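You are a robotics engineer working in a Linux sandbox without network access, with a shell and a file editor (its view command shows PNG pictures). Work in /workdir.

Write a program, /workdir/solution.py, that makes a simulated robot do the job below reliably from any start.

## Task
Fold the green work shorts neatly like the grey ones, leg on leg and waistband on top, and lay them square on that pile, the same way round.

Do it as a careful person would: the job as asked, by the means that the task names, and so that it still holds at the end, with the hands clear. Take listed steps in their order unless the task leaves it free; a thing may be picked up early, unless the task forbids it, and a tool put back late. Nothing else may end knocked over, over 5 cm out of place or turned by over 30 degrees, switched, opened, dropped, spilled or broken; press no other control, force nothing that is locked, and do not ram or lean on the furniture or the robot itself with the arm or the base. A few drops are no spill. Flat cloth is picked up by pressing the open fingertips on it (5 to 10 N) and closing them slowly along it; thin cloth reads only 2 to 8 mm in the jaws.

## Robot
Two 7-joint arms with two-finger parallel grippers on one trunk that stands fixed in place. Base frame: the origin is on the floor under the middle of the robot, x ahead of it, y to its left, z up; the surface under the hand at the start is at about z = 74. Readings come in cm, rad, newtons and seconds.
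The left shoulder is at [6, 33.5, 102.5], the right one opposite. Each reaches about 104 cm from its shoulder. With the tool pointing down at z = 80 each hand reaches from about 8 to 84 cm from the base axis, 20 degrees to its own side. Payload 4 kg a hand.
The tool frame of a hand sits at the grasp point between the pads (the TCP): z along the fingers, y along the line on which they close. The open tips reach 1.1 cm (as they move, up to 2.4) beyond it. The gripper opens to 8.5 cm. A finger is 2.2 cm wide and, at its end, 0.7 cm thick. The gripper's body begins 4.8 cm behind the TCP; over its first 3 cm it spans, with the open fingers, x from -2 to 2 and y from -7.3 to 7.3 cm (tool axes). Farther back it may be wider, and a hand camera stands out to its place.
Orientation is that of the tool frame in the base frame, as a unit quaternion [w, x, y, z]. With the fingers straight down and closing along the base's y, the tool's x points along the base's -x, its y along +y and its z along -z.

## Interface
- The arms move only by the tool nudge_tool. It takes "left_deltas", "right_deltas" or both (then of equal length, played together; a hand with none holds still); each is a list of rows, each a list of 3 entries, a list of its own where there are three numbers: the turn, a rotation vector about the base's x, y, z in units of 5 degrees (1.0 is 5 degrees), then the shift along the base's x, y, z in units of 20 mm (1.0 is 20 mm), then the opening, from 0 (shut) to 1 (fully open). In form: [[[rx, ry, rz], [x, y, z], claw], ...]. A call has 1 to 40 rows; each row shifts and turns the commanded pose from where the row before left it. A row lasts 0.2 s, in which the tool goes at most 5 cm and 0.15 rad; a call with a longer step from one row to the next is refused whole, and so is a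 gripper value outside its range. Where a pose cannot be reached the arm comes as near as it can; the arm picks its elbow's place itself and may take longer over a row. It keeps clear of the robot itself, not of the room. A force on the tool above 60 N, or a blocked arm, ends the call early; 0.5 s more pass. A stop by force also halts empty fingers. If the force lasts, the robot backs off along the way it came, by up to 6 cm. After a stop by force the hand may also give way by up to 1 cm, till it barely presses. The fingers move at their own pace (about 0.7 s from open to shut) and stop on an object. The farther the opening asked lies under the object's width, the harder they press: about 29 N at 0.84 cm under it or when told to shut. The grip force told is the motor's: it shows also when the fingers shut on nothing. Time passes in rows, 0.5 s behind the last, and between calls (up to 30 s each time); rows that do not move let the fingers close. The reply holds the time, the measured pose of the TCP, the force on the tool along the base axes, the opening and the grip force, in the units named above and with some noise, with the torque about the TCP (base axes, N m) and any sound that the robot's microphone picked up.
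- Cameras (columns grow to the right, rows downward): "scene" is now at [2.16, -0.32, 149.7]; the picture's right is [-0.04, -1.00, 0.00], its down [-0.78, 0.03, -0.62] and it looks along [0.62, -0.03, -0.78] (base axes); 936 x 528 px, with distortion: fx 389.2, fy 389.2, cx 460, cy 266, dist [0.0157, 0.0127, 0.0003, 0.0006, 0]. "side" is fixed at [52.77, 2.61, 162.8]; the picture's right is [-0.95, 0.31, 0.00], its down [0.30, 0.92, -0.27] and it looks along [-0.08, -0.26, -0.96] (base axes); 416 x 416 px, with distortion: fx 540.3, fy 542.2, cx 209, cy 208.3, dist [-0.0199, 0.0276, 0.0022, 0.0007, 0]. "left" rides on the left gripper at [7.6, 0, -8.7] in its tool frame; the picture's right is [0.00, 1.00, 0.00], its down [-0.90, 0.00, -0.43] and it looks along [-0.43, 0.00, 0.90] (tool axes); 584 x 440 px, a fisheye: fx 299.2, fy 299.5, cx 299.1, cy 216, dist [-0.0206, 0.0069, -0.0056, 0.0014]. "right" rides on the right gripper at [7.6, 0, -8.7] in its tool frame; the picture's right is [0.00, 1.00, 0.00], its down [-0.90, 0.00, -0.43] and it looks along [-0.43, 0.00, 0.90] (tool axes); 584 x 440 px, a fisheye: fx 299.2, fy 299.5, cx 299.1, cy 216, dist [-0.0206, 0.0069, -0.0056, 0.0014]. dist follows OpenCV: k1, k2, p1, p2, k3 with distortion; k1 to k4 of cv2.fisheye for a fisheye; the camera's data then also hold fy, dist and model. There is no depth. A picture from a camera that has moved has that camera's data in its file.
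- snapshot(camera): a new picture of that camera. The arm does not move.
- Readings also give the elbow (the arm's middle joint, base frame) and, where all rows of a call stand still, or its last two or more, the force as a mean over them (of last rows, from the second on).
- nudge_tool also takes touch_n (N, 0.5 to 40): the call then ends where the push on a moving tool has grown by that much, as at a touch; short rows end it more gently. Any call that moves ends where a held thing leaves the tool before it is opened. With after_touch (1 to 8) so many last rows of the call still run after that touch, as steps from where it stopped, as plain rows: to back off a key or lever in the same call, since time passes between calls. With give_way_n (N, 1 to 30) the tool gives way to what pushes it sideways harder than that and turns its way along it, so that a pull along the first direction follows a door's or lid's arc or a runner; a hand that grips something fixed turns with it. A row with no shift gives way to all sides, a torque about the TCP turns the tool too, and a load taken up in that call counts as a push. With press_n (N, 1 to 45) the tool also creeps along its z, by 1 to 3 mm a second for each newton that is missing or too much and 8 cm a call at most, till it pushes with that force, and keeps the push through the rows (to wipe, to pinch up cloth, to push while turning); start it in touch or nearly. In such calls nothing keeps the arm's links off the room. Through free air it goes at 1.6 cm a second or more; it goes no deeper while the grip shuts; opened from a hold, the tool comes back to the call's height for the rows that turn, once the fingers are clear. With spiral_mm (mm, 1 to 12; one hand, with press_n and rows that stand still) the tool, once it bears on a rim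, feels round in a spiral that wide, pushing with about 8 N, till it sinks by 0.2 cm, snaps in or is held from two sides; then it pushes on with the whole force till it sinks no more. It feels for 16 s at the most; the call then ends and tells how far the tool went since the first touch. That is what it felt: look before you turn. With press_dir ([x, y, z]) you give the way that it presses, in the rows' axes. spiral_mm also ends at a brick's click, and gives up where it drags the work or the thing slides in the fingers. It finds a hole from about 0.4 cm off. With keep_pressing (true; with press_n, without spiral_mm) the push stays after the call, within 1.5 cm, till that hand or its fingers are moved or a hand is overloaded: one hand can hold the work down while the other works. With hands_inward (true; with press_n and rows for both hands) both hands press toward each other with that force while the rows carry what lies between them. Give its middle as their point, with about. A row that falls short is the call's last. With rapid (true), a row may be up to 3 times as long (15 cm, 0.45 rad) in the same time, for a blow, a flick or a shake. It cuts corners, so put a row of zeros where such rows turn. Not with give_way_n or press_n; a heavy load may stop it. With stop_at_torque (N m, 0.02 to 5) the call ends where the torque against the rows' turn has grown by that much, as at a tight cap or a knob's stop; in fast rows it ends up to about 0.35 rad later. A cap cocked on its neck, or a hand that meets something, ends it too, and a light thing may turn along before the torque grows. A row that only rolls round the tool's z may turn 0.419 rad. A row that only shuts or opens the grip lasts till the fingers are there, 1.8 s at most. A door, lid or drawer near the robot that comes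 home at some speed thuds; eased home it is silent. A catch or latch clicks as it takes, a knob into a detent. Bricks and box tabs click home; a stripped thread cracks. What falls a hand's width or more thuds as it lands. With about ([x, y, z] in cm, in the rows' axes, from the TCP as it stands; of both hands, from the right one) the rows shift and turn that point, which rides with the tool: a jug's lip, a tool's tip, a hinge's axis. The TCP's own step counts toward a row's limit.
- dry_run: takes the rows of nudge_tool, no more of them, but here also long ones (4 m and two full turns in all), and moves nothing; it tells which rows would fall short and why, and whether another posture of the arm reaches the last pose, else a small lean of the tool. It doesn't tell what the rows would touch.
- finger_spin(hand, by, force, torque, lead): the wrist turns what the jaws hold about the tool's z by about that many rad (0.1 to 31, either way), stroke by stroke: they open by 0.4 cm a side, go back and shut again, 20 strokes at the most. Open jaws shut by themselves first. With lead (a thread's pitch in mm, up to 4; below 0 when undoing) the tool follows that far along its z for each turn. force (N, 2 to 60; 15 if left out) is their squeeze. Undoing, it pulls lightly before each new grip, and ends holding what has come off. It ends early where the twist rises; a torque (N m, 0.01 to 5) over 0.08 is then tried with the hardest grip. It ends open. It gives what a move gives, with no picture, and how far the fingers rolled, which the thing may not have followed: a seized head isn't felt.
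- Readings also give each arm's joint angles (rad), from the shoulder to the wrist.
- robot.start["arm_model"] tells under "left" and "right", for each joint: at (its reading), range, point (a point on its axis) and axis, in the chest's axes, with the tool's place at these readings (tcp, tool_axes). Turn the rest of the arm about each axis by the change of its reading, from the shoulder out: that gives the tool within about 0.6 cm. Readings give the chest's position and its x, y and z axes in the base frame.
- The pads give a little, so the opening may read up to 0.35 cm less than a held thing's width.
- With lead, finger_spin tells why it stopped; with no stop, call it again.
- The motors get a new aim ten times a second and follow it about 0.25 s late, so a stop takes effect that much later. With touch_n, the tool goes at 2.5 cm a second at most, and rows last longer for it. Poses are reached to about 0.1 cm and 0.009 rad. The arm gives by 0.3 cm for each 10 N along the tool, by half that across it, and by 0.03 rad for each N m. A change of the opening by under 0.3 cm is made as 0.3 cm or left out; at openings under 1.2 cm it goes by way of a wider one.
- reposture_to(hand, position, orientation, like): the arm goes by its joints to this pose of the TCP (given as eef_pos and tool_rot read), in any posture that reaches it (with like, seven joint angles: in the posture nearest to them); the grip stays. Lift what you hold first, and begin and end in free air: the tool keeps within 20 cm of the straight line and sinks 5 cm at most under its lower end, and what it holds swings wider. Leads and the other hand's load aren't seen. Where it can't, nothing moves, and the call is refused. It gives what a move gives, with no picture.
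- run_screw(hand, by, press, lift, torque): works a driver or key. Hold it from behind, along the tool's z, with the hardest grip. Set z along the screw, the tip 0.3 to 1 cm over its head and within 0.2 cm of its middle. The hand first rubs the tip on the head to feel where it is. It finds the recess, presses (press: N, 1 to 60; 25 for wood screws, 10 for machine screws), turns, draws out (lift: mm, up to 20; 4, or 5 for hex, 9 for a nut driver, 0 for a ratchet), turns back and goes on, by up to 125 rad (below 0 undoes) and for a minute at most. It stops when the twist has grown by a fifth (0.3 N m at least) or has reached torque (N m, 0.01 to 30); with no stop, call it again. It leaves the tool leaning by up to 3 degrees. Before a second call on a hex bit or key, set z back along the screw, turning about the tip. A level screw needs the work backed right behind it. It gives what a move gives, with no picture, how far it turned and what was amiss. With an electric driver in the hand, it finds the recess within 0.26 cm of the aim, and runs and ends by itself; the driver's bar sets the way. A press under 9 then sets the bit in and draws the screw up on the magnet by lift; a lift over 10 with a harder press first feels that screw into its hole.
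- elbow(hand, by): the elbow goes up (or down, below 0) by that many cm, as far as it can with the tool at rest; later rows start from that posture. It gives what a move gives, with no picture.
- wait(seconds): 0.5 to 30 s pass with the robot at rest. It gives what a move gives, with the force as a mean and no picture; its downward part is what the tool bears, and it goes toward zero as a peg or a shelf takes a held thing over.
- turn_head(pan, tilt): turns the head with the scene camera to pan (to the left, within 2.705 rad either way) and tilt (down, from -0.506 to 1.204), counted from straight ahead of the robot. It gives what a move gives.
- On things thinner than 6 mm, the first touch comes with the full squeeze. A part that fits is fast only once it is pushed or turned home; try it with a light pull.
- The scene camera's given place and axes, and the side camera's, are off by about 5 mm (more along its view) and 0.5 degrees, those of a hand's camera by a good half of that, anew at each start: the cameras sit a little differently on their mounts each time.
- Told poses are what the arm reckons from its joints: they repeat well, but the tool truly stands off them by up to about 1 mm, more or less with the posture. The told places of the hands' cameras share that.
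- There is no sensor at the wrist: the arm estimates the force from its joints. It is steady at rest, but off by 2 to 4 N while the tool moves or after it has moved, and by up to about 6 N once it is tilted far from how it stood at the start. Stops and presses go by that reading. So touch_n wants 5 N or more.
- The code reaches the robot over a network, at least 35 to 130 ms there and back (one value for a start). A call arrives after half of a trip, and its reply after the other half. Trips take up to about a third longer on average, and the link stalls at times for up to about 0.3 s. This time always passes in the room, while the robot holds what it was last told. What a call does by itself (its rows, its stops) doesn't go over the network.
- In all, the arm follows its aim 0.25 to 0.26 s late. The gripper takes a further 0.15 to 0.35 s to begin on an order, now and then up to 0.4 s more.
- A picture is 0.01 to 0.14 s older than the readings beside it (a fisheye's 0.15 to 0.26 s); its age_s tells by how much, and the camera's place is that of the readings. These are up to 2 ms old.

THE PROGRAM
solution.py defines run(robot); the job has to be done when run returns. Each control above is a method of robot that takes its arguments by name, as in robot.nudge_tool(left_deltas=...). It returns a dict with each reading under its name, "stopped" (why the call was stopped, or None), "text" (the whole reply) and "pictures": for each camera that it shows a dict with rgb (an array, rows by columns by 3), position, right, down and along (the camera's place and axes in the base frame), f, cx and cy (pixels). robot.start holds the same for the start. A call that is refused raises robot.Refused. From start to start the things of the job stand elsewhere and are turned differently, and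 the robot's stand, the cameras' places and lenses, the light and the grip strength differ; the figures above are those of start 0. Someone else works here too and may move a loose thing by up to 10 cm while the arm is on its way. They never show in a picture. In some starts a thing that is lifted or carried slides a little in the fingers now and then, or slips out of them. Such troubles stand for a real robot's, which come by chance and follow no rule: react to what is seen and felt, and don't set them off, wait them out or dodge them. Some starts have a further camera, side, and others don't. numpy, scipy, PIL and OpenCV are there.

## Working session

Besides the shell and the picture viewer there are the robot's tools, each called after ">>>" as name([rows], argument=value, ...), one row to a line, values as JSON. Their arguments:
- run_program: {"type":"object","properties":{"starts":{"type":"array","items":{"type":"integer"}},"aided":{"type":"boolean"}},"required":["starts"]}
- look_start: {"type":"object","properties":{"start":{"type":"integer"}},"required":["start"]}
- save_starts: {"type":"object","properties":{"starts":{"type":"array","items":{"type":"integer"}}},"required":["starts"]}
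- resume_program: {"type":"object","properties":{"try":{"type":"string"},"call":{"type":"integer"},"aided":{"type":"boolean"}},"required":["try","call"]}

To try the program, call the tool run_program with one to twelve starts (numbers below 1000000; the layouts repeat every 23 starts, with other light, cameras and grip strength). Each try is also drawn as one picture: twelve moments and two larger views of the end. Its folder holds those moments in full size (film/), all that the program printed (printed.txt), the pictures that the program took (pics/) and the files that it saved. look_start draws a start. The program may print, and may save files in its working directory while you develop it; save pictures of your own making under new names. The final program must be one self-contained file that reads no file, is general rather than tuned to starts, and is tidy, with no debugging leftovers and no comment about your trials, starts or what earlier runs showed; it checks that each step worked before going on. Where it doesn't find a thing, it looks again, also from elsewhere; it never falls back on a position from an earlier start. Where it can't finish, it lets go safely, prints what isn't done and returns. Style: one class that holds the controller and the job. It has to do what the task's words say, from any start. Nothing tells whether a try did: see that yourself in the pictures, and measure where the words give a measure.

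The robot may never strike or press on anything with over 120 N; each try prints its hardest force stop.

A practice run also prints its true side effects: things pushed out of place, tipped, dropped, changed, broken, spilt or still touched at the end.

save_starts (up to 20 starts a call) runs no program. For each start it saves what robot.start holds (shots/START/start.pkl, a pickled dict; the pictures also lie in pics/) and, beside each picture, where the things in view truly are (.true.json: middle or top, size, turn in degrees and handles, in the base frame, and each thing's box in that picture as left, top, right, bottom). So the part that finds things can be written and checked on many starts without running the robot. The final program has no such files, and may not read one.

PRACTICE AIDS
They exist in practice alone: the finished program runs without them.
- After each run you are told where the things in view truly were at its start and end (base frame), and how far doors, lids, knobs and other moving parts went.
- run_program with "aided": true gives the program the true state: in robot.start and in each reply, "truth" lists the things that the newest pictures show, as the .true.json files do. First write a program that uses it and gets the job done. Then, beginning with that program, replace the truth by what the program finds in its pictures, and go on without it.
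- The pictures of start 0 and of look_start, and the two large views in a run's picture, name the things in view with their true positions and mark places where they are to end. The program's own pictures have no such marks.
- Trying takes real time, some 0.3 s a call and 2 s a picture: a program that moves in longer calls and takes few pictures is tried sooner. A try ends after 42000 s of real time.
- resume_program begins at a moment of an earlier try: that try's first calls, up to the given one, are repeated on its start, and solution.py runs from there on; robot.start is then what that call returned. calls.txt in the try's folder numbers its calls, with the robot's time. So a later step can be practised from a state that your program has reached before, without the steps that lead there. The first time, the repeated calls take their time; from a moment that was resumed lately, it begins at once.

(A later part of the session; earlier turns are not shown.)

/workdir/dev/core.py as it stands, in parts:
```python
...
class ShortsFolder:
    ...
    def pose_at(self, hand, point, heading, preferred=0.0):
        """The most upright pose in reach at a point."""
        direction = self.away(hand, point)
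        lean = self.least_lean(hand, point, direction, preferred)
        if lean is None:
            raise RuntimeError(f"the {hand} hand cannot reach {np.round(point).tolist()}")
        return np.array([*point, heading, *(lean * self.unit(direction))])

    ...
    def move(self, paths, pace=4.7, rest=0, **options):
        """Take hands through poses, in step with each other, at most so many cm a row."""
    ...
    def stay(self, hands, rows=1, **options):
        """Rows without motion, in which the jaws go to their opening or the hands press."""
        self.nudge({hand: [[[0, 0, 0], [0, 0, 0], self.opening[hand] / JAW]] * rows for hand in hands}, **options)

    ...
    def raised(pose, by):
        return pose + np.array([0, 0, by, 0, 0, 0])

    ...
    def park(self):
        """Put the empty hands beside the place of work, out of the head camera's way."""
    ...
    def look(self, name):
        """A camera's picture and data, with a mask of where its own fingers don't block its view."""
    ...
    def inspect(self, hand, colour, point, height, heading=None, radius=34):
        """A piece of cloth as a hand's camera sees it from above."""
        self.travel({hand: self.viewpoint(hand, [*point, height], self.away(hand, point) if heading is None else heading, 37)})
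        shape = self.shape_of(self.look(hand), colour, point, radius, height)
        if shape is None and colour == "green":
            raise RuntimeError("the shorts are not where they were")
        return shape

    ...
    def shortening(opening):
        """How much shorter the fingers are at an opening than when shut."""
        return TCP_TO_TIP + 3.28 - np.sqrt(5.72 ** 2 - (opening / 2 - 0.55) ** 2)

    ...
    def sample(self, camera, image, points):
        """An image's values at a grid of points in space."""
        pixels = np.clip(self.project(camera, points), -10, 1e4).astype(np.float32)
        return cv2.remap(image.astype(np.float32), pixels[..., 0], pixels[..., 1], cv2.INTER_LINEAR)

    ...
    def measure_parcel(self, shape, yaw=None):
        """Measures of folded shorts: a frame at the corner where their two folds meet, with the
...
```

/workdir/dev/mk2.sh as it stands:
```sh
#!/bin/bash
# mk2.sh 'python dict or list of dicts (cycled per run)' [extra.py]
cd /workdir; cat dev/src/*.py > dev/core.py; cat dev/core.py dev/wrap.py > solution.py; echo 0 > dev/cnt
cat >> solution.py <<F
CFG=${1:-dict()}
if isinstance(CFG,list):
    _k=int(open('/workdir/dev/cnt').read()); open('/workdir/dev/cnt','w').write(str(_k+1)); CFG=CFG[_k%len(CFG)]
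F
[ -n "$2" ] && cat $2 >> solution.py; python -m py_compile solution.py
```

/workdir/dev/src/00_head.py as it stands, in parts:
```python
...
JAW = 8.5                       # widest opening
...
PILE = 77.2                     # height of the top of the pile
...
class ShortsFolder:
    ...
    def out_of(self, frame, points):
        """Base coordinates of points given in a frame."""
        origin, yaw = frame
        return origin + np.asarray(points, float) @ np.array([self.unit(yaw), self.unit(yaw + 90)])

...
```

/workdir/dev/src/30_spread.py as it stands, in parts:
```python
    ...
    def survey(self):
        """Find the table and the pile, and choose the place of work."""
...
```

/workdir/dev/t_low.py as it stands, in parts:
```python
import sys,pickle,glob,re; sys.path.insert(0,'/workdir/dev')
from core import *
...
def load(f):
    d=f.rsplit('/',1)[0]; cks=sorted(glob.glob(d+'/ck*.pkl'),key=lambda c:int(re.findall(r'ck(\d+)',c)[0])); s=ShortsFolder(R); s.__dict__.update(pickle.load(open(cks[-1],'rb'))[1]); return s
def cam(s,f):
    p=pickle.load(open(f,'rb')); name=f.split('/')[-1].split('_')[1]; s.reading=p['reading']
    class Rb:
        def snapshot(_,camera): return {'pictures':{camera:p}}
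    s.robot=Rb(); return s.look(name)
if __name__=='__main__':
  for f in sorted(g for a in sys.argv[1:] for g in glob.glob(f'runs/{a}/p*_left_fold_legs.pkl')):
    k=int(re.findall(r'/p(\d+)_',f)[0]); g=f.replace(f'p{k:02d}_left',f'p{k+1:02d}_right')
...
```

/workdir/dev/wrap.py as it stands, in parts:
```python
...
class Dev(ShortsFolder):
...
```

View /workdir/out/a.png

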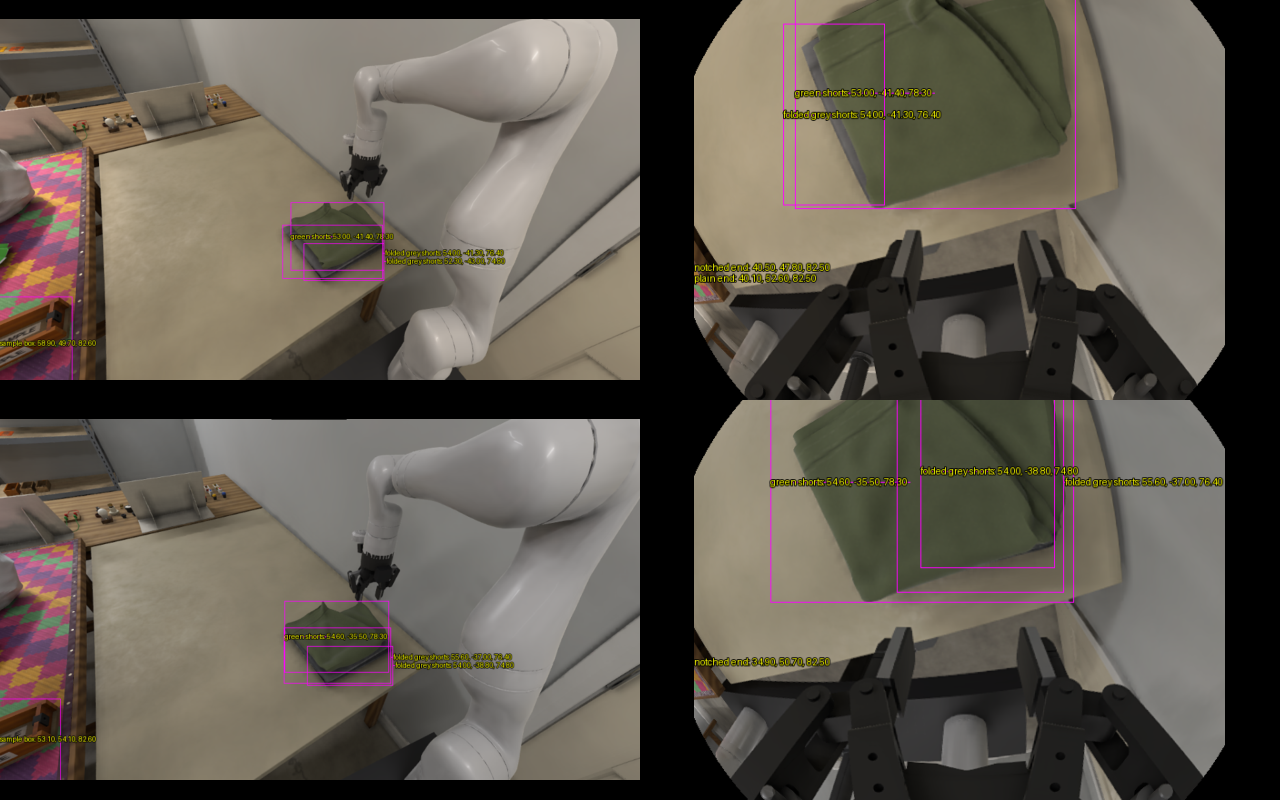

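```bash
cd /workdir; grep -E "^==" runs/080_start59/log.txt | tail -3; cat > dev/x_pat.py <<'E'
def _pat(self):
    pile=self.pile['frame']
    def see():
        self.opening['right']=JAW
        return self.inspect("right", "green", self.out_of(pile, [13, -14]), PILE + 1.2, pile[1])
    def pat(points,heading,opening=0.0):
        self.opening['right']=opening
        for p in points:
            pose=self.pose_at('right',[*p,PILE+1.0-self.shortening(opening)],heading)
            self.move({'right':[self.raised(pose,6),pose]},pace=[4.7,2])
            self.stay(['right'],5,press_n=5.0,press_dir=[0,0,-1])
            self.move({'right':self.raised(pose,6)})
    self.park(); shape=see(); parcel=self.measure_parcel(shape,pile[1]); F=parcel['frame']
    pat([self.out_of(F,[parcel['length']-2,-15.3])],pile[1]+45); see()
    pat(self.out_of(F,[[2,-3],[2,-14],[2,-24]]),pile[1]); see()
    raise SystemExit
Dev.pat=_pat
E
bash dev/mk2.sh "{'try':'080_start59','call':87,'step':'pat'}" dev/x_pat.py
```

```text
== take_middle at call 75 t=149
== lay_on_pile at call 80 t=164
== check_pile at call 87 t=179
```

>>> resume_program(try="080_start59", call=87, aided=true)

```text
start 59: the program ran to its end; ended at 210 s after 19 calls; force stops 0; side effects: none; picture: runs/081_start59/film.png
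truly, at the start (base frame, cm): green shorts middle [49.9, 5.1, 77.3], its own corners (two of the hem, then the upper outer ends) [[45.3, 6.6, 74.1], [44.7, -5.2, 74.1], [55.5, -7.6, 74.4], [59.4, 7.0, 74.3]], the middle of its top edge [51.4, -2.7, 74.1], 19% lying open; folded grey shorts middle [54.0, -41.3, 76.4], turned -84.0 degrees; notched end middle [40.5, 47.8, 82.5], turned -85.0 degrees; folded grey shorts middle [52.3, -43.0, 74.8], turned -87.0 degrees; sample box middle [58.9, 49.7, 82.6], turned -85.0 degrees; plain end middle [40.1, 52.6, 82.5], turned -85.0 degrees
truly, at the end (base frame, cm): green shorts middle [53.0, -41.4, 78.2], its own corners (two of the hem, then the upper outer ends) [[62.4, -56.8, 77.6], [60.1, -54.9, 77.4], [66.4, -44.4, 80.1], [67.4, -46.4, 78.2]], the middle of its top edge [66.5, -29.1, 77.4], 30% lying open; notched end middle [40.5, 47.8, 82.5], turned -85.0 degrees; plain end middle [40.1, 52.6, 82.5], turned -85.0 degrees; sample box middle [58.9, 49.7, 82.6], turned -85.0 degrees; folded grey shorts middle [54.0, -41.3, 76.4], turned -84.0 degrees; folded grey shorts middle [52.3, -43.0, 74.8], turned -87.0 degrees; plywood back middle [40.2, 70.8, 81.1], turned -85.0 degrees
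```

```bash
cd /workdir; cut -c1-170 runs/081_start59/log.txt; cat > dev/pat.py <<'E'
import sys; sys.path.insert(0,'/workdir/dev')
from t_low import *
ims=[]
for f in sorted(g for a in sys.argv[1:] for g in glob.glob(f'runs/{a}')):
    d=f.rsplit('/',1)[0]; s=load(f)
    s.__dict__.update(pickle.load(open(max(glob.glob(d+'/ck*.pkl'),key=lambda c:int(re.findall(r'ck(\d+)',c)[0])),'rb'))[1])
    c=cam(s,f); res=.1; A,S=np.meshgrid(np.arange(33,-7,-res),np.arange(5,-35,-res),indexing='ij'); P=s.out_of(s.pile['frame'],np.dstack([A,S]))
    im=s.sample(c,c['rgb'],np.dstack([P,np.full_like(A,PILE+1)]))[:,:,::-1]; im=np.clip(im*(130/np.median(im[120:260,120:260,1])),0,255).astype(np.uint8).copy()
    cv2.putText(im,f[5:21].replace('start','')+' top %s'%(c['truth'] or {}).get('top_z'),(3,14),0,.5,(0,0,255),1); ims.append(im)
cols=min(4,len(ims))
while len(ims)%cols: ims.append(ims[0]*0)
cv2.imwrite('out/a.png',np.vstack([np.hstack(ims[i:i+cols]) for i in range(0,len(ims),cols)]))
E
python dev/pat.py '081_start59/p*right*.pkl'
```

```text
== _pat at call 87 t=0
  88 t=184/6  l [38.7, 41.8, 102.4] F[0, -1, 0] g3.48 r [45.8, -43.8, 102.5] F[-1, 0, 0] g3.57  
  89 t=186/10  r [49.2, -40.1, 106.4] F[-2, -1, 0] g8.52  
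  90 snap p01 right [[62.4, -56.9, 77.6], [60.1, -54.9, 77.4], [66.2, -43.8, 81.8], [67.3, -46.4, 78.5]] 82.1
  91 t=189/27  r [64.8, -43.7, 80.6] F[-1, 0, 2] g0.0  
  92 t=191/55 P r [64.9, -43.7, 80.4] F[-2, 1, 4] g0.0  
  93 t=192/71  r [64.8, -43.7, 86.4] F[0, -1, 0] g0.0  
  94 t=194/77  r [49.2, -40.1, 106.4] F[-2, 1, -2] g8.52  
  95 snap p02 right [[62.4, -56.8, 77.6], [60.1, -54.9, 77.4], [66.4, -44.4, 80.1], [67.5, -46.4, 78.2]] 80.8
  96 t=196/91  r [42.0, -33.0, 80.6] F[-1, 0, 1] g0.0  
  97 t=198/121 P r [42.1, -33.0, 80.4] F[-2, 1, 4] g0.0  
  98 t=199/135  r [41.9, -33.1, 86.4] F[0, 0, -1] g0.0  
  99 t=201/147  r [43.2, -44.0, 80.9] F[-1, -3, 7] g0.0  
  100 t=202/180 P r [43.0, -44.1, 81.0] F[-1, -2, 6] g0.0  
  101 t=203/195  r [42.9, -43.9, 86.4] F[0, 2, -1] g0.0  
  102 t=205/208  r [43.6, -54.0, 80.6] F[-2, -1, 0] g0.0  
  103 t=207/237 P r [43.7, -54.0, 80.3] F[-2, 0, 4] g0.0  
  104 t=208/254  r [43.7, -53.9, 86.5] F[-1, 1, -2] g0.0  
  105 t=210/258  r [49.2, -40.1, 106.4] F[-1, 0, 1] g8.52  
  106 snap p03 right [[62.4, -56.8, 77.6], [60.1, -54.9, 77.4], [66.4, -44.4, 80.1], [67.4, -46.4, 78.2]] 80.4
END
```

View /workdir/out/a.png

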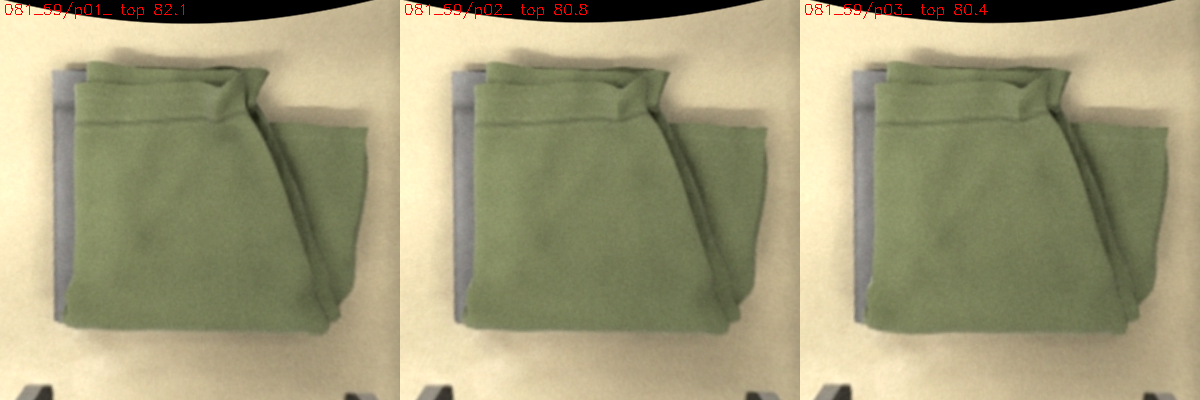

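```bash
cd /workdir; cat > dev/x_pat.py <<'E'
def _pat(self):
    pile=self.pile['frame']
    def see():
        self.opening['right']=JAW
        return self.inspect("right", "green", self.out_of(pile, [13, -14]), PILE + 1.2, pile[1])
    def pat(points,heading,opening=0.0,h=0.8):
        self.opening['right']=opening; path=[]
        for p in points:
            pose=self.pose_at('right',[*p,PILE+h-self.shortening(opening)],heading)
            path+=[self.raised(pose,5),pose,pose,self.raised(pose,5)]
        self.move({'right':path},pace=[4.7,2,2,4.7]*len(points))
    shape=see(); parcel=self.measure_parcel(shape,pile[1]); F=parcel['frame']
    pat(self.out_of(F,[[1.6,-6.5],[1.6,-20]]),pile[1],6.0,1.0); self.look('right')
    self.opening['right']=3.5
    pose=self.pose_at('right',[*self.out_of(F,[parcel['length']-2.8,-15]),PILE+0.8-self.shortening(3.5)],pile[1]-45)
    self.move({'right':[self.raised(pose,6),pose]},pace=[4.7,2])
    self.opening['right']=6.5
    self.stay(['right'],press_n=4.0,press_dir=[0,0,-1])
    self.move({'right':self.raised(pose,6)})
    see()
    raise SystemExit
Dev.pat=_pat
E
bash dev/mk2.sh "{'try':'080_start59','call':87,'step':'pat'}" dev/x_pat.py
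```

```text
(no output)
```

>>> resume_program(try="080_start59", call=87, aided=true)

```text
start 59: the program ran to its end; ended at 186 s after 5 calls; force stops 0; side effects: none; picture: runs/082_start59/film.png
truly, at the start (base frame, cm): green shorts middle [49.9, 5.1, 77.3], its own corners (two of the hem, then the upper outer ends) [[45.3, 6.6, 74.1], [44.7, -5.2, 74.1], [55.5, -7.6, 74.4], [59.4, 7.0, 74.3]], the middle of its top edge [51.4, -2.7, 74.1], 19% lying open; folded grey shorts middle [54.0, -41.3, 76.4], turned -84.0 degrees; notched end middle [40.5, 47.8, 82.5], turned -85.0 degrees; folded grey shorts middle [52.3, -43.0, 74.8], turned -87.0 degrees; sample box middle [58.9, 49.7, 82.6], turned -85.0 degrees; plain end middle [40.1, 52.6, 82.5], turned -85.0 degrees
truly, at the end (base frame, cm): green shorts middle [53.0, -41.4, 78.3], its own corners (two of the hem, then the upper outer ends) [[62.4, -56.9, 77.6], [60.1, -54.9, 77.4], [66.2, -43.8, 81.8], [67.3, -46.4, 78.5]], the middle of its top edge [66.5, -29.1, 77.4], 30% lying open; folded grey shorts middle [54.0, -41.3, 76.4], turned -84.0 degrees; folded grey shorts middle [52.3, -43.0, 74.8], turned -87.0 degrees
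```

```bash
cd /workdir; cut -c1-170 runs/082_start59/log.txt; python dev/pat.py '082_start59/p*right*.pkl'
```

```text
== _pat at call 87 t=0
  88 t=183/9  r [49.3, -40.1, 106.4] F[-1, 0, -1] g8.52  
  89 snap p01 right [[62.4, -56.9, 77.6], [60.1, -54.9, 77.4], [66.2, -43.8, 81.8], [67.3, -46.4, 78.5]] 82.1
  90 t=185/14  r [44.9, -38.3, 92.9] F[7, -11, 12] g6.0  right hand out of reach, approached as far as the arm can: row 4 (row 4: the arm would meet the other arm; short 
  91 t=186/15  r [44.9, -38.3, 92.9] F[8, -11, 10] g6.0  right hand out of reach, approached as far as the arm can: row 1 (row 1: the arm would meet the other arm; short 
!! FAIL a move fell 14 cm short (None)
  92 snap p02 scene [[62.4, -56.9, 77.6], [60.1, -54.9, 77.4], [66.2, -43.8, 81.8], [67.3, -46.4, 78.5]] 82.1
END
```

View /workdir/out/a.png

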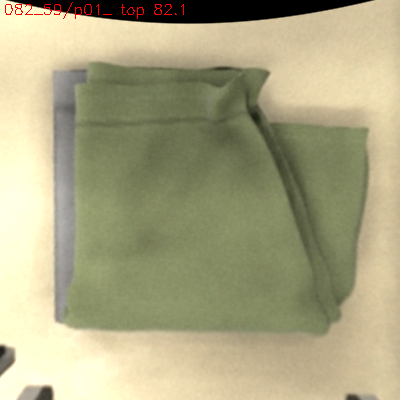

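```bash
cd /workdir; sed -i 's/    shape=see(); parcel/    self.park(); shape=see(); parcel/' dev/x_pat.py; bash dev/mk2.sh "{'try':'080_start59','call':87,'step':'pat'}" dev/x_pat.py
```

```text
(no output)
```

>>> resume_program(try="080_start59", call=87, aided=true)

```text
start 59: the program ran to its end; ended at 198 s after 10 calls; force stops 0; side effects: none; picture: runs/083_start59/film.png
truly, at the start (base frame, cm): green shorts middle [49.9, 5.1, 77.3], its own corners (two of the hem, then the upper outer ends) [[45.3, 6.6, 74.1], [44.7, -5.2, 74.1], [55.5, -7.6, 74.4], [59.4, 7.0, 74.3]], the middle of its top edge [51.4, -2.7, 74.1], 19% lying open; folded grey shorts middle [54.0, -41.3, 76.4], turned -84.0 degrees; notched end middle [40.5, 47.8, 82.5], turned -85.0 degrees; folded grey shorts middle [52.3, -43.0, 74.8], turned -87.0 degrees; sample box middle [58.9, 49.7, 82.6], turned -85.0 degrees; plain end middle [40.1, 52.6, 82.5], turned -85.0 degrees
truly, at the end (base frame, cm): green shorts middle [53.0, -41.4, 78.2], its own corners (two of the hem, then the upper outer ends) [[62.4, -56.8, 77.6], [60.1, -54.9, 77.4], [66.3, -44.5, 80.3], [67.5, -46.4, 78.3]], the middle of its top edge [66.5, -29.1, 77.4], 30% lying open; sample box middle [58.9, 49.7, 82.6], turned -85.0 degrees; folded grey shorts middle [54.0, -41.3, 76.4], turned -84.0 degrees; folded grey shorts middle [52.3, -43.0, 74.8], turned -87.0 degrees
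```

```bash
cd /workdir; cut -c1-170 runs/083_start59/log.txt; python dev/pat.py '083_start59/p*right*.pkl'
```

```text
== _pat at call 87 t=0
  88 t=184/5  l [38.8, 41.9, 102.4] F[0, -1, -1] g3.48 r [45.8, -43.8, 102.5] F[-1, 0, -1] g3.57  
  89 t=186/8  r [49.2, -40.2, 106.4] F[-3, -1, -1] g8.52  
  90 snap p01 right [[62.4, -56.9, 77.6], [60.1, -54.9, 77.4], [66.2, -43.8, 81.8], [67.3, -46.4, 78.5]] 82.1
  91 t=191/40  r [42.8, -50.0, 85.0] F[0, 1, -2] g6.0  
  92 snap p02 right [[62.4, -56.9, 77.6], [60.1, -54.9, 77.4], [66.2, -43.8, 81.8], [67.3, -46.4, 78.4]] 82.1
  93 t=194/54  r [64.0, -43.3, 80.5] F[-1, 0, 1] g3.51  
  94 t=195/70 P r [64.0, -43.3, 80.0] F[-2, -1, 1] g6.51  
  95 t=196/82  r [63.9, -43.3, 86.3] F[-2, 0, -2] g6.51  
  96 t=198/85  r [49.2, -40.1, 106.4] F[-1, 0, 0] g8.52  
  97 snap p03 right [[62.4, -56.8, 77.6], [60.1, -54.9, 77.4], [66.3, -44.5, 80.3], [67.5, -46.4, 78.3]] 80.8
END
```

View /workdir/out/a.png

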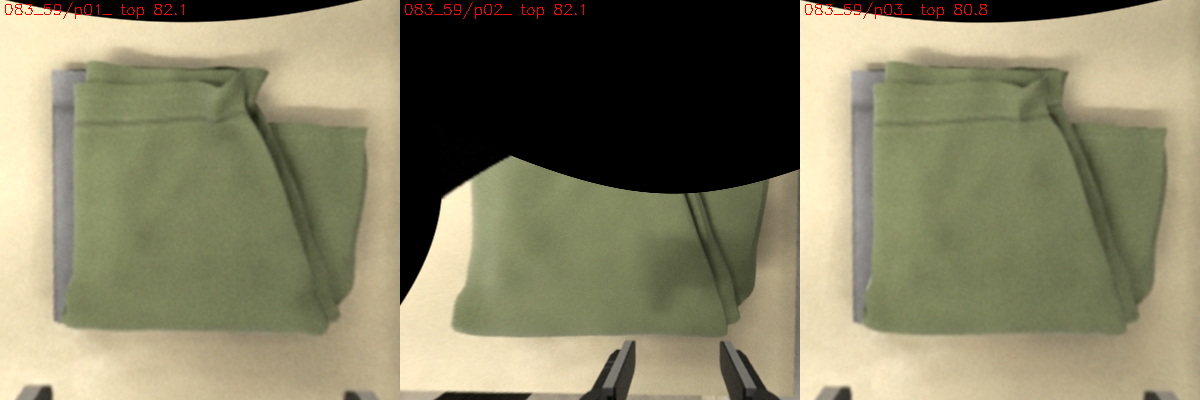

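```bash
cd /workdir; cat > dev/x_pat.py <<'E'
def _pat(self):
    pile=self.pile['frame']
    def see():
        self.opening['right']=JAW
        return self.inspect("right", "green", self.out_of(pile, [13, -14]), PILE + 1.2, pile[1])
    def pat(points,heading,opening=0.0,h=0.8):
        self.opening['right']=opening; path=[]
        for p in points:
            pose=self.pose_at('right',[*p,PILE+h-self.shortening(opening)],heading)
            path+=[self.raised(pose,5),pose,pose,pose,self.raised(pose,5)]
        self.move({'right':path},pace=[4.7,2.5,2,2,5]*len(points))
    self.park(); shape=see(); parcel=self.measure_parcel(shape,pile[1]); F=parcel['frame']; L=parcel['length']
    pat(self.out_of(F,[[L-4.2,-13.8],[L-2.7,-15],[L-1.2,-16.2]]),pile[1]+45,0,0.6); self.look('right')
    pat(self.out_of(F,[[1.6,-a] for a in (2.5,8,13.5,19,24.5)]),pile[1],0,0.9); self.look('right')
    see()
    raise SystemExit
Dev.pat=_pat
E
sed -i 's/2,2,5\]/2,2,4.7]/' dev/x_pat.py; bash dev/mk2.sh "{'try':'080_start59','call':87,'step':'pat'}" dev/x_pat.py
```

```text
(no output)
```

>>> resume_program(try="080_start59", call=87, aided=true)

```text
start 59: the program ran to its end; ended at 205 s after 10 calls; force stops 0; side effects: none; picture: runs/084_start59/film.png
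truly, at the start (base frame, cm): green shorts middle [49.9, 5.1, 77.3], its own corners (two of the hem, then the upper outer ends) [[45.3, 6.6, 74.1], [44.7, -5.2, 74.1], [55.5, -7.6, 74.4], [59.4, 7.0, 74.3]], the middle of its top edge [51.4, -2.7, 74.1], 19% lying open; folded grey shorts middle [54.0, -41.3, 76.4], turned -84.0 degrees; notched end middle [40.5, 47.8, 82.5], turned -85.0 degrees; folded grey shorts middle [52.3, -43.0, 74.8], turned -87.0 degrees; sample box middle [58.9, 49.7, 82.6], turned -85.0 degrees; plain end middle [40.1, 52.6, 82.5], turned -85.0 degrees
truly, at the end (base frame, cm): green shorts middle [53.0, -41.4, 78.2], its own corners (two of the hem, then the upper outer ends) [[62.4, -56.8, 77.6], [60.1, -54.9, 77.4], [66.8, -44.7, 79.6], [67.6, -46.5, 77.9]], the middle of its top edge [66.5, -29.1, 77.4], 30% lying open; sample box middle [58.9, 49.7, 82.6], turned -85.0 degrees; folded grey shorts middle [54.0, -41.3, 76.4], turned -84.0 degrees; folded grey shorts middle [52.3, -43.0, 74.8], turned -87.0 degrees
```

```bash
cd /workdir; cut -c1-170 runs/084_start59/log.txt; python dev/pat.py '084_start59/p*right*.pkl'
```

```text
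== _pat at call 87 t=0
  88 t=184/5  l [38.7, 41.8, 102.4] F[0, -1, 0] g3.48 r [45.8, -43.8, 102.5] F[-1, 0, 0] g3.57  
  89 t=186/7  r [49.2, -40.1, 106.4] F[-2, -1, 0] g8.52  
  90 snap p01 right [[62.4, -56.9, 77.6], [60.1, -54.9, 77.4], [66.2, -43.8, 81.8], [67.3, -46.4, 78.5]] 82.1
  91 t=192/64  r [65.7, -44.5, 85.2] F[-1, -2, -1] g0.0  
  92 snap p02 right [[62.4, -56.8, 77.6], [60.1, -54.9, 77.4], [66.8, -44.7, 79.6], [67.6, -46.5, 77.9]] 80.8
  93 t=197/105  r [42.0, -38.1, 85.6] F[0, 1, -2] g0.0  
  94 t=202/151  r [43.2, -54.5, 85.6] F[-1, 1, 2] g0.0  
  95 snap p03 right [[62.4, -56.8, 77.6], [60.1, -54.9, 77.4], [66.8, -44.7, 79.6], [67.6, -46.5, 77.9]] 80.2
  96 t=205/159  r [49.2, -40.2, 106.4] F[1, -1, -2] g8.52  
  97 snap p04 right [[62.4, -56.8, 77.6], [60.1, -54.9, 77.4], [66.8, -44.7, 79.6], [67.6, -46.5, 77.9]] 80.2
END
```

View /workdir/out/a.png

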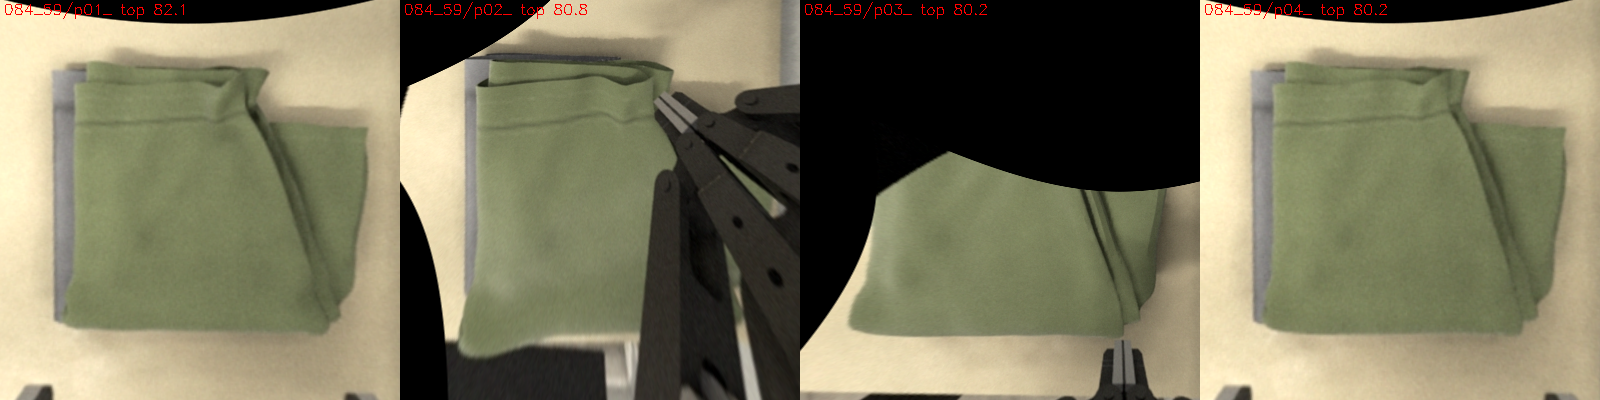

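```bash
cd /workdir; sed -n '/== take_middle at call 77/,/== take_lowest/p' runs/080_start78/log.txt | cut -c1-170; sed -n '/== take_seam at call 55/,/== take_seam at call 74/p;/== take_seam at call 91/,/== recover/p;/== stretch at call 136/,/== take_corner/p' runs/080_start38/log.txt | cut -c1-170
```

```text
== take_middle at call 77 t=144
   # middle [-10.0, 32.0, 42.1] [0.0, 20.0, 38.9]
  78 t=147/2495  r [68.8, 0.4, 81.6] F[-1, 0, 0] g7.99  
  79 t=151/2502  l [46.7, -7.3, 81.7] F[1, 2, -1] g7.99  
  80 t=153/2531  l [46.6, -7.5, 76.6] F[0, 2, -1] g7.99 r [68.9, 0.4, 76.6] F[0, 0, 1] g7.99  
  81 t=154/2558 P l [46.6, -7.6, 76.0] F[-1, 3, 7] g8.14 r [69.0, 0.5, 76.1] F[0, 0, 3] g8.03  
  82 t=157/2655 P l [46.7, -7.6, 77.0] F[0, 2, 8] g0.76 r [69.1, 0.4, 77.0] F[-1, -1, 9] g1.01  
== lay_on_pile at call 82 t=157
   # swing 0 5 0 [4.1, -3.6] [3.5, -26.6]
  83 t=159/2689  l [46.6, -7.5, 81.5] F[0, 1, -4] g0.68 r [68.9, 0.4, 81.4] F[-1, 0, -1] g0.86  
  84 t=165/2850  l [80.9, -26.4, 106.0] F[0, 0, -5] g0.65 r [86.0, -49.4, 106.9] F[0, 3, -1] g0.97  
  85 t=166/2891   
  86 snap p20 scene [[81.6, -26.5, 74.1], [87.0, -54.9, 87.2], [88.7, -40.9, 81.9], [82.6, -23.9, 76.9]] 107.2
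   # parcel 35.5 834.8
!! FAIL the fold has fallen open
== recover at call 86 t=166
== take_lowest at call 86 t=166
== take_seam at call 55 t=102
  56 t=104/1984  l [39.4, 16.9, 80.3] F[1, 0, 0] g0.28 r [51.4, -22.5, 80.4] F[0, 1, -1] g0.47  
  57 t=106/2017  l [39.5, 16.9, 80.1] F[1, 0, 0] g5.0 r [51.3, -22.6, 80.3] F[1, 1, 0] g4.95  
  58 t=109/2032  l [55.6, 20.4, 90.9] F[0, -1, 0] g4.6 r [72.8, -21.5, 90.9] F[0, 0, -1] g4.55  
  59 snap p15 left [[52.1, -23.2, 75.1], [73.0, -21.0, 75.1], [53.3, 21.7, 76.0], [41.1, 16.6, 76.1]] 78.9
  60 snap p16 right [[52.1, -23.2, 75.1], [73.0, -21.0, 75.1], [53.3, 21.7, 76.0], [41.1, 16.6, 76.1]] 78.9
   # tip [56.3, 21.3] [52.7, 21.9] -120.8 [73.6, -22.2] [72.6, -21.0] 139.9
  61 t=111/2036  l [52.1, 20.8, 90.9] F[0, 0, -1] g4.6  
  62 snap p17 left [[52.1, -23.2, 75.1], [73.0, -21.0, 75.1], [53.3, 21.7, 76.0], [41.1, 16.6, 76.1]] 78.9
   # tip [52.7, 21.9] [52.9, 21.9] -123.7
  63 t=112/2039  l [52.3, 21.0, 81.8] F[0, 0, 0] g4.6 r [71.8, -20.3, 82.0] F[0, 0, -2] g4.55  
  64 t=113/2047  l [52.3, 21.0, 76.9] F[0, 1, 0] g4.6 r [71.7, -20.3, 76.8] F[0, 2, -1] g4.55  
  65 t=114/2066 P l [52.3, 20.9, 76.5] F[0, 0, 6] g4.65 r [71.6, -20.3, 76.1] F[-2, 0, 5] g4.65  
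  66 t=120/2179 P l [52.4, 20.7, 76.8] F[1, -1, 7] g0.33 r [71.8, -20.3, 76.4] F[0, 0, 6] g0.33  
  67 t=120/2194  l [52.2, 21.0, 80.3] F[0, -1, 0] g0.28 r [71.5, -20.3, 79.6] F[1, 1, -2] g0.33  
   # span 45.5
== lay_again at call 67 t=120
  68 t=124/2257  l [63.7, 17.0, 118.2] F[0, 0, -2] g0.28 r [60.5, -25.6, 130.2] F[0, 2, -2] g0.33  
   # reach 9.0 False 28.0 16.0 49.0
  69 t=127/2293  l [64.5, 13.3, 142.3] F[-1, -3, -5] g0.28 r [61.7, -30.7, 135.1] F[0, 2, 0] g0.33  
  70 t=131/2361  l [75.7, -5.8, 126.9] F[-1, -2, -3] g0.28 r [58.9, -45.7, 118.8] F[0, 2, -1] g0.33  
  71 t=135/2429  l [32.6, 17.7, 91.6] F[2, 1, -1] g0.28 r [36.1, -24.9, 101.3] F[1, 1, -2] g0.28  
== fold_legs at call 71 t=135
  72 t=138/2486  l [47.3, 19.0, 88.3] F[-1, -1, -1] g0.28 r [61.0, -22.5, 94.4] F[-1, 1, -1] g0.28  
  73 snap p18 left [[68.8, -22.7, 74.4], [61.0, -22.5, 92.1], [48.8, 20.0, 86.5], [59.8, 20.0, 74.2]] 93.4
  74 snap p19 right [[68.8, -22.7, 74.4], [61.0, -22.5, 92.1], [48.8, 20.0, 86.5], [59.8, 20.0, 74.2]] 93.4
   # close [19.7, 21.0] [26.4, -22.6] 44.1 2.8
== take_seam at call 74 t=138
== take_seam at call 91 t=175
  92 t=177/3243  l [39.6, 16.7, 80.4] F[1, -1, -1] g0.33 r [51.5, -22.4, 80.4] F[0, 1, 0] g0.35  
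  93 t=179/3277  l [39.5, 16.8, 80.3] F[1, -1, -1] g5.0 r [51.5, -22.4, 80.4] F[0, 1, 0] g5.05  
  94 t=182/3281  l [55.6, 20.4, 90.9] F[0, 0, -1] g4.6 r [72.8, -21.4, 90.9] F[0, 0, -2] g4.65  
  95 snap p23 left [[49.1, -23.7, 76.1], [72.9, -22.7, 74.2], [56.1, 21.1, 74.6], [39.1, 18.3, 74.7]] 78.4
  96 snap p24 right [[49.1, -23.7, 76.1], [72.9, -22.7, 74.2], [56.1, 21.1, 74.6], [39.1, 18.3, 74.7]] 78.4
   # tip [56.3, 21.3] [55.7, 21.7] -135.7 [73.6, -22.2] [72.8, -22.8] 139.5
  97 t=183/3286  l [54.9, 20.9, 81.9] F[0, 1, 0] g4.65 r [71.9, -22.0, 81.8] F[0, 1, -1] g4.65  
  98 t=184/3299  l [54.8, 20.8, 77.0] F[2, 0, -1] g4.65 r [72.0, -22.1, 76.9] F[0, 1, -1] g4.65  
  99 t=186/3321 P l [54.9, 20.8, 76.4] F[0, -2, 7] g4.72 r [71.9, -22.1, 76.1] F[-1, 1, 3] g4.67  
  100 t=191/3436 P l [55.0, 20.9, 76.7] F[2, 2, 6] g0.4 r [72.0, -22.2, 76.4] F[-2, 0, 7] g0.35  
  101 t=192/3445  l [54.8, 20.9, 80.4] F[2, 0, -1] g0.35 r [71.8, -22.1, 79.6] F[-1, 1, -3] g0.33  
   # span 46.2
== lay_again at call 101 t=192
  102 t=195/3477  l [63.8, 16.9, 118.3] F[-2, -1, -2] g0.35 r [60.4, -25.8, 130.3] F[1, 1, -3] g0.25  
   # reach 9.0 False 28.0 16.0 49.0
  103 t=197/3495  l [64.4, 13.7, 139.4] F[0, -1, 0] g0.0 r [61.6, -30.1, 134.6] F[1, 2, -3] g0.25 stopped in row 6 (left hand): the held thing left the tool; the commande
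!! FAIL the left hand has no cloth
== recover at call 103 t=197
== stretch at call 136 t=258
  137 t=259/4592  l [48.8, 19.7, 89.4] F[0, -1, -2] g0.45 r [85.6, 4.5, 79.9] F[-2, 2, 0] g0.85  
  138 t=264/4727  l [68.5, 12.6, 136.6] F[-1, -2, -3] g0.45 r [66.3, -22.0, 136.8] F[0, 2, -1] g0.33  
  139 t=266/4800  l [68.9, 17.0, 136.7] F[-1, -2, -4] g0.45 r [65.9, -26.4, 136.7] F[0, 2, -1] g0.33  
  140 t=268/4832   
  141 snap p33 scene [[67.1, -27.1, 135.2], [70.2, 2.2, 79.9], [65.9, 16.6, 119.2], [70.2, 16.0, 135.2]] 137.2
   # drape 42.9 -1.5 53.5 7.0 1387.8
== turn_over at call 141 t=268
   # reach 0 False 28.0 16.0 52.0
  142 t=272/4939  l [65.2, 16.5, 131.5] F[-1, -5, -3] g0.45 r [61.8, -25.4, 146.0] F[1, 3, -2] g0.33  
  143 t=276/5022  l [77.3, 1.3, 122.7] F[-1, -4, -2] g0.45 r [60.0, -39.5, 123.3] F[1, 2, -2] g0.33  
  144 t=279/5099  l [32.7, 17.6, 91.5] F[0, -1, -2] g0.45 r [36.1, -24.9, 101.4] F[-1, 2, 0] g0.33  
== take_seam at call 144 t=279
  145 t=281/5150  l [39.5, 16.9, 80.4] F[2, -1, -2] g0.45 r [51.6, -22.5, 80.3] F[0, 2, 0] g0.28  
  146 t=283/5191  l [39.6, 16.9, 80.3] F[1, -1, 0] g5.0 r [51.6, -22.5, 80.4] F[0, 2, 0] g4.95  
  147 t=286/5223  l [55.6, 20.4, 90.9] F[0, -1, -1] g4.6 r [72.7, -21.5, 90.8] F[1, 1, 1] g4.55  
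  148 snap p34 left [[53.4, -23.3, 74.2], [73.6, -5.8, 74.1], [40.6, 19.4, 74.1], [38.1, 19.0, 75.6]] 78.8
  149 snap p35 right [[53.4, -23.3, 74.2], [73.6, -5.8, 74.1], [40.6, 19.4, 74.1], [38.1, 19.0, 75.6]] 78.8
!! FAIL the cloth is not where it was
== recover at call 149 t=286
  150 t=287/5228  l [55.5, 20.4, 90.9] F[0, -1, -1] g5.0 r [72.7, -21.5, 90.8] F[1, 0, 0] g4.95  
== take_corner at call 150 t=287
```

```bash
cd /workdir; cat dev/t_low.py | head -30; python - <<'E'
import glob,pickle,re,numpy as np,ast
n=0;big=[]
for d in sorted(glob.glob('runs/0[5-8]*_start*')):
    c=sorted(glob.glob(d+'/ck*.pkl'),key=lambda f:int(re.findall(r'ck(\d+)',f)[0]))
    P=[]
    for f in c:
        try: p=pickle.load(open(f,'rb'))[1].get('pile')
        except Exception: p=None
        if p and 'frame' in p: P.append(p['frame'][0])
    if len(P)>1:
        m=np.linalg.norm(np.array(P)-P[0],axis=1).max()
        if m>0: n+=1
        if m>1: big.append((d,round(m,1)))
print(n,big)
# green moved between first snapshots
k=0
for f in sorted(glob.glob('runs/*_start*/log.txt')):
    T=open(f).read(); m=re.search(r'== survey.*?(?= P )',T,re.S)
    if not m: continue
    C=[np.array(ast.literal_eval(x)) for x in re.findall(r'snap p\d+ \w+ (\[\[.*?\]\])',m[0])]
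    if len(C)>1:
        k+=1; d=np.abs(C[-1]-C[0]).max()
        if d>1: print(f,round(d,1))
print(k)
E
```

```text
import sys,pickle,glob,re; sys.path.insert(0,'/workdir/dev')
from core import *
class R: start=pickle.load(open("/workdir/shots/0/start.pkl","rb"))
def load(f):
    d=f.rsplit('/',1)[0]; cks=sorted(glob.glob(d+'/ck*.pkl'),key=lambda c:int(re.findall(r'ck(\d+)',c)[0])); s=ShortsFolder(R); s.__dict__.update(pickle.load(open(cks[-1],'rb'))[1]); return s
def cam(s,f):
    p=pickle.load(open(f,'rb')); name=f.split('/')[-1].split('_')[1]; s.reading=p['reading']
    class Rb:
        def snapshot(_,camera): return {'pictures':{camera:p}}
    s.robot=Rb(); return s.look(name)
if __name__=='__main__':
  for f in sorted(g for a in sys.argv[1:] for g in glob.glob(f'runs/{a}/p*_left_fold_legs.pkl')):
    k=int(re.findall(r'/p(\d+)_',f)[0]); g=f.replace(f'p{k:02d}_left',f'p{k+1:02d}_right')
    try:
        s=load(f); corners={h:s.out_of(s.crease,CORNER[h]) for h in HANDS}
        sh={h:s.shape_of(cam(s,x),'green',corners[h],30,TABLE+.6) for h,x in zip(HANDS,(f,g))}
        w,hm=(s.tip_of(sh[h],near=corners[h],within=9)[0] for h in HANDS); leg=s.leg_between(w,hm)
        D=lambda h,P:np.round(s.depth_in(sh[h],s.out_of(leg,P)),1).tolist()
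        print(f[5:22],f'{np.linalg.norm(w-hm):.1f}','waist',D('left',[[0,o] for o in(16,12,8,4)]),'hem',D('right',[[45.5,o] for o in (26,22,18,14,10)]),'seam',D('left',LEG[2:4]),D('right',LEG[4:6]))
    except Exception as e: print(f,repr(e))
88 [('runs/073_start74', np.float64(1.1)), ('runs/077_start120', np.float64(1.7))]
142
```

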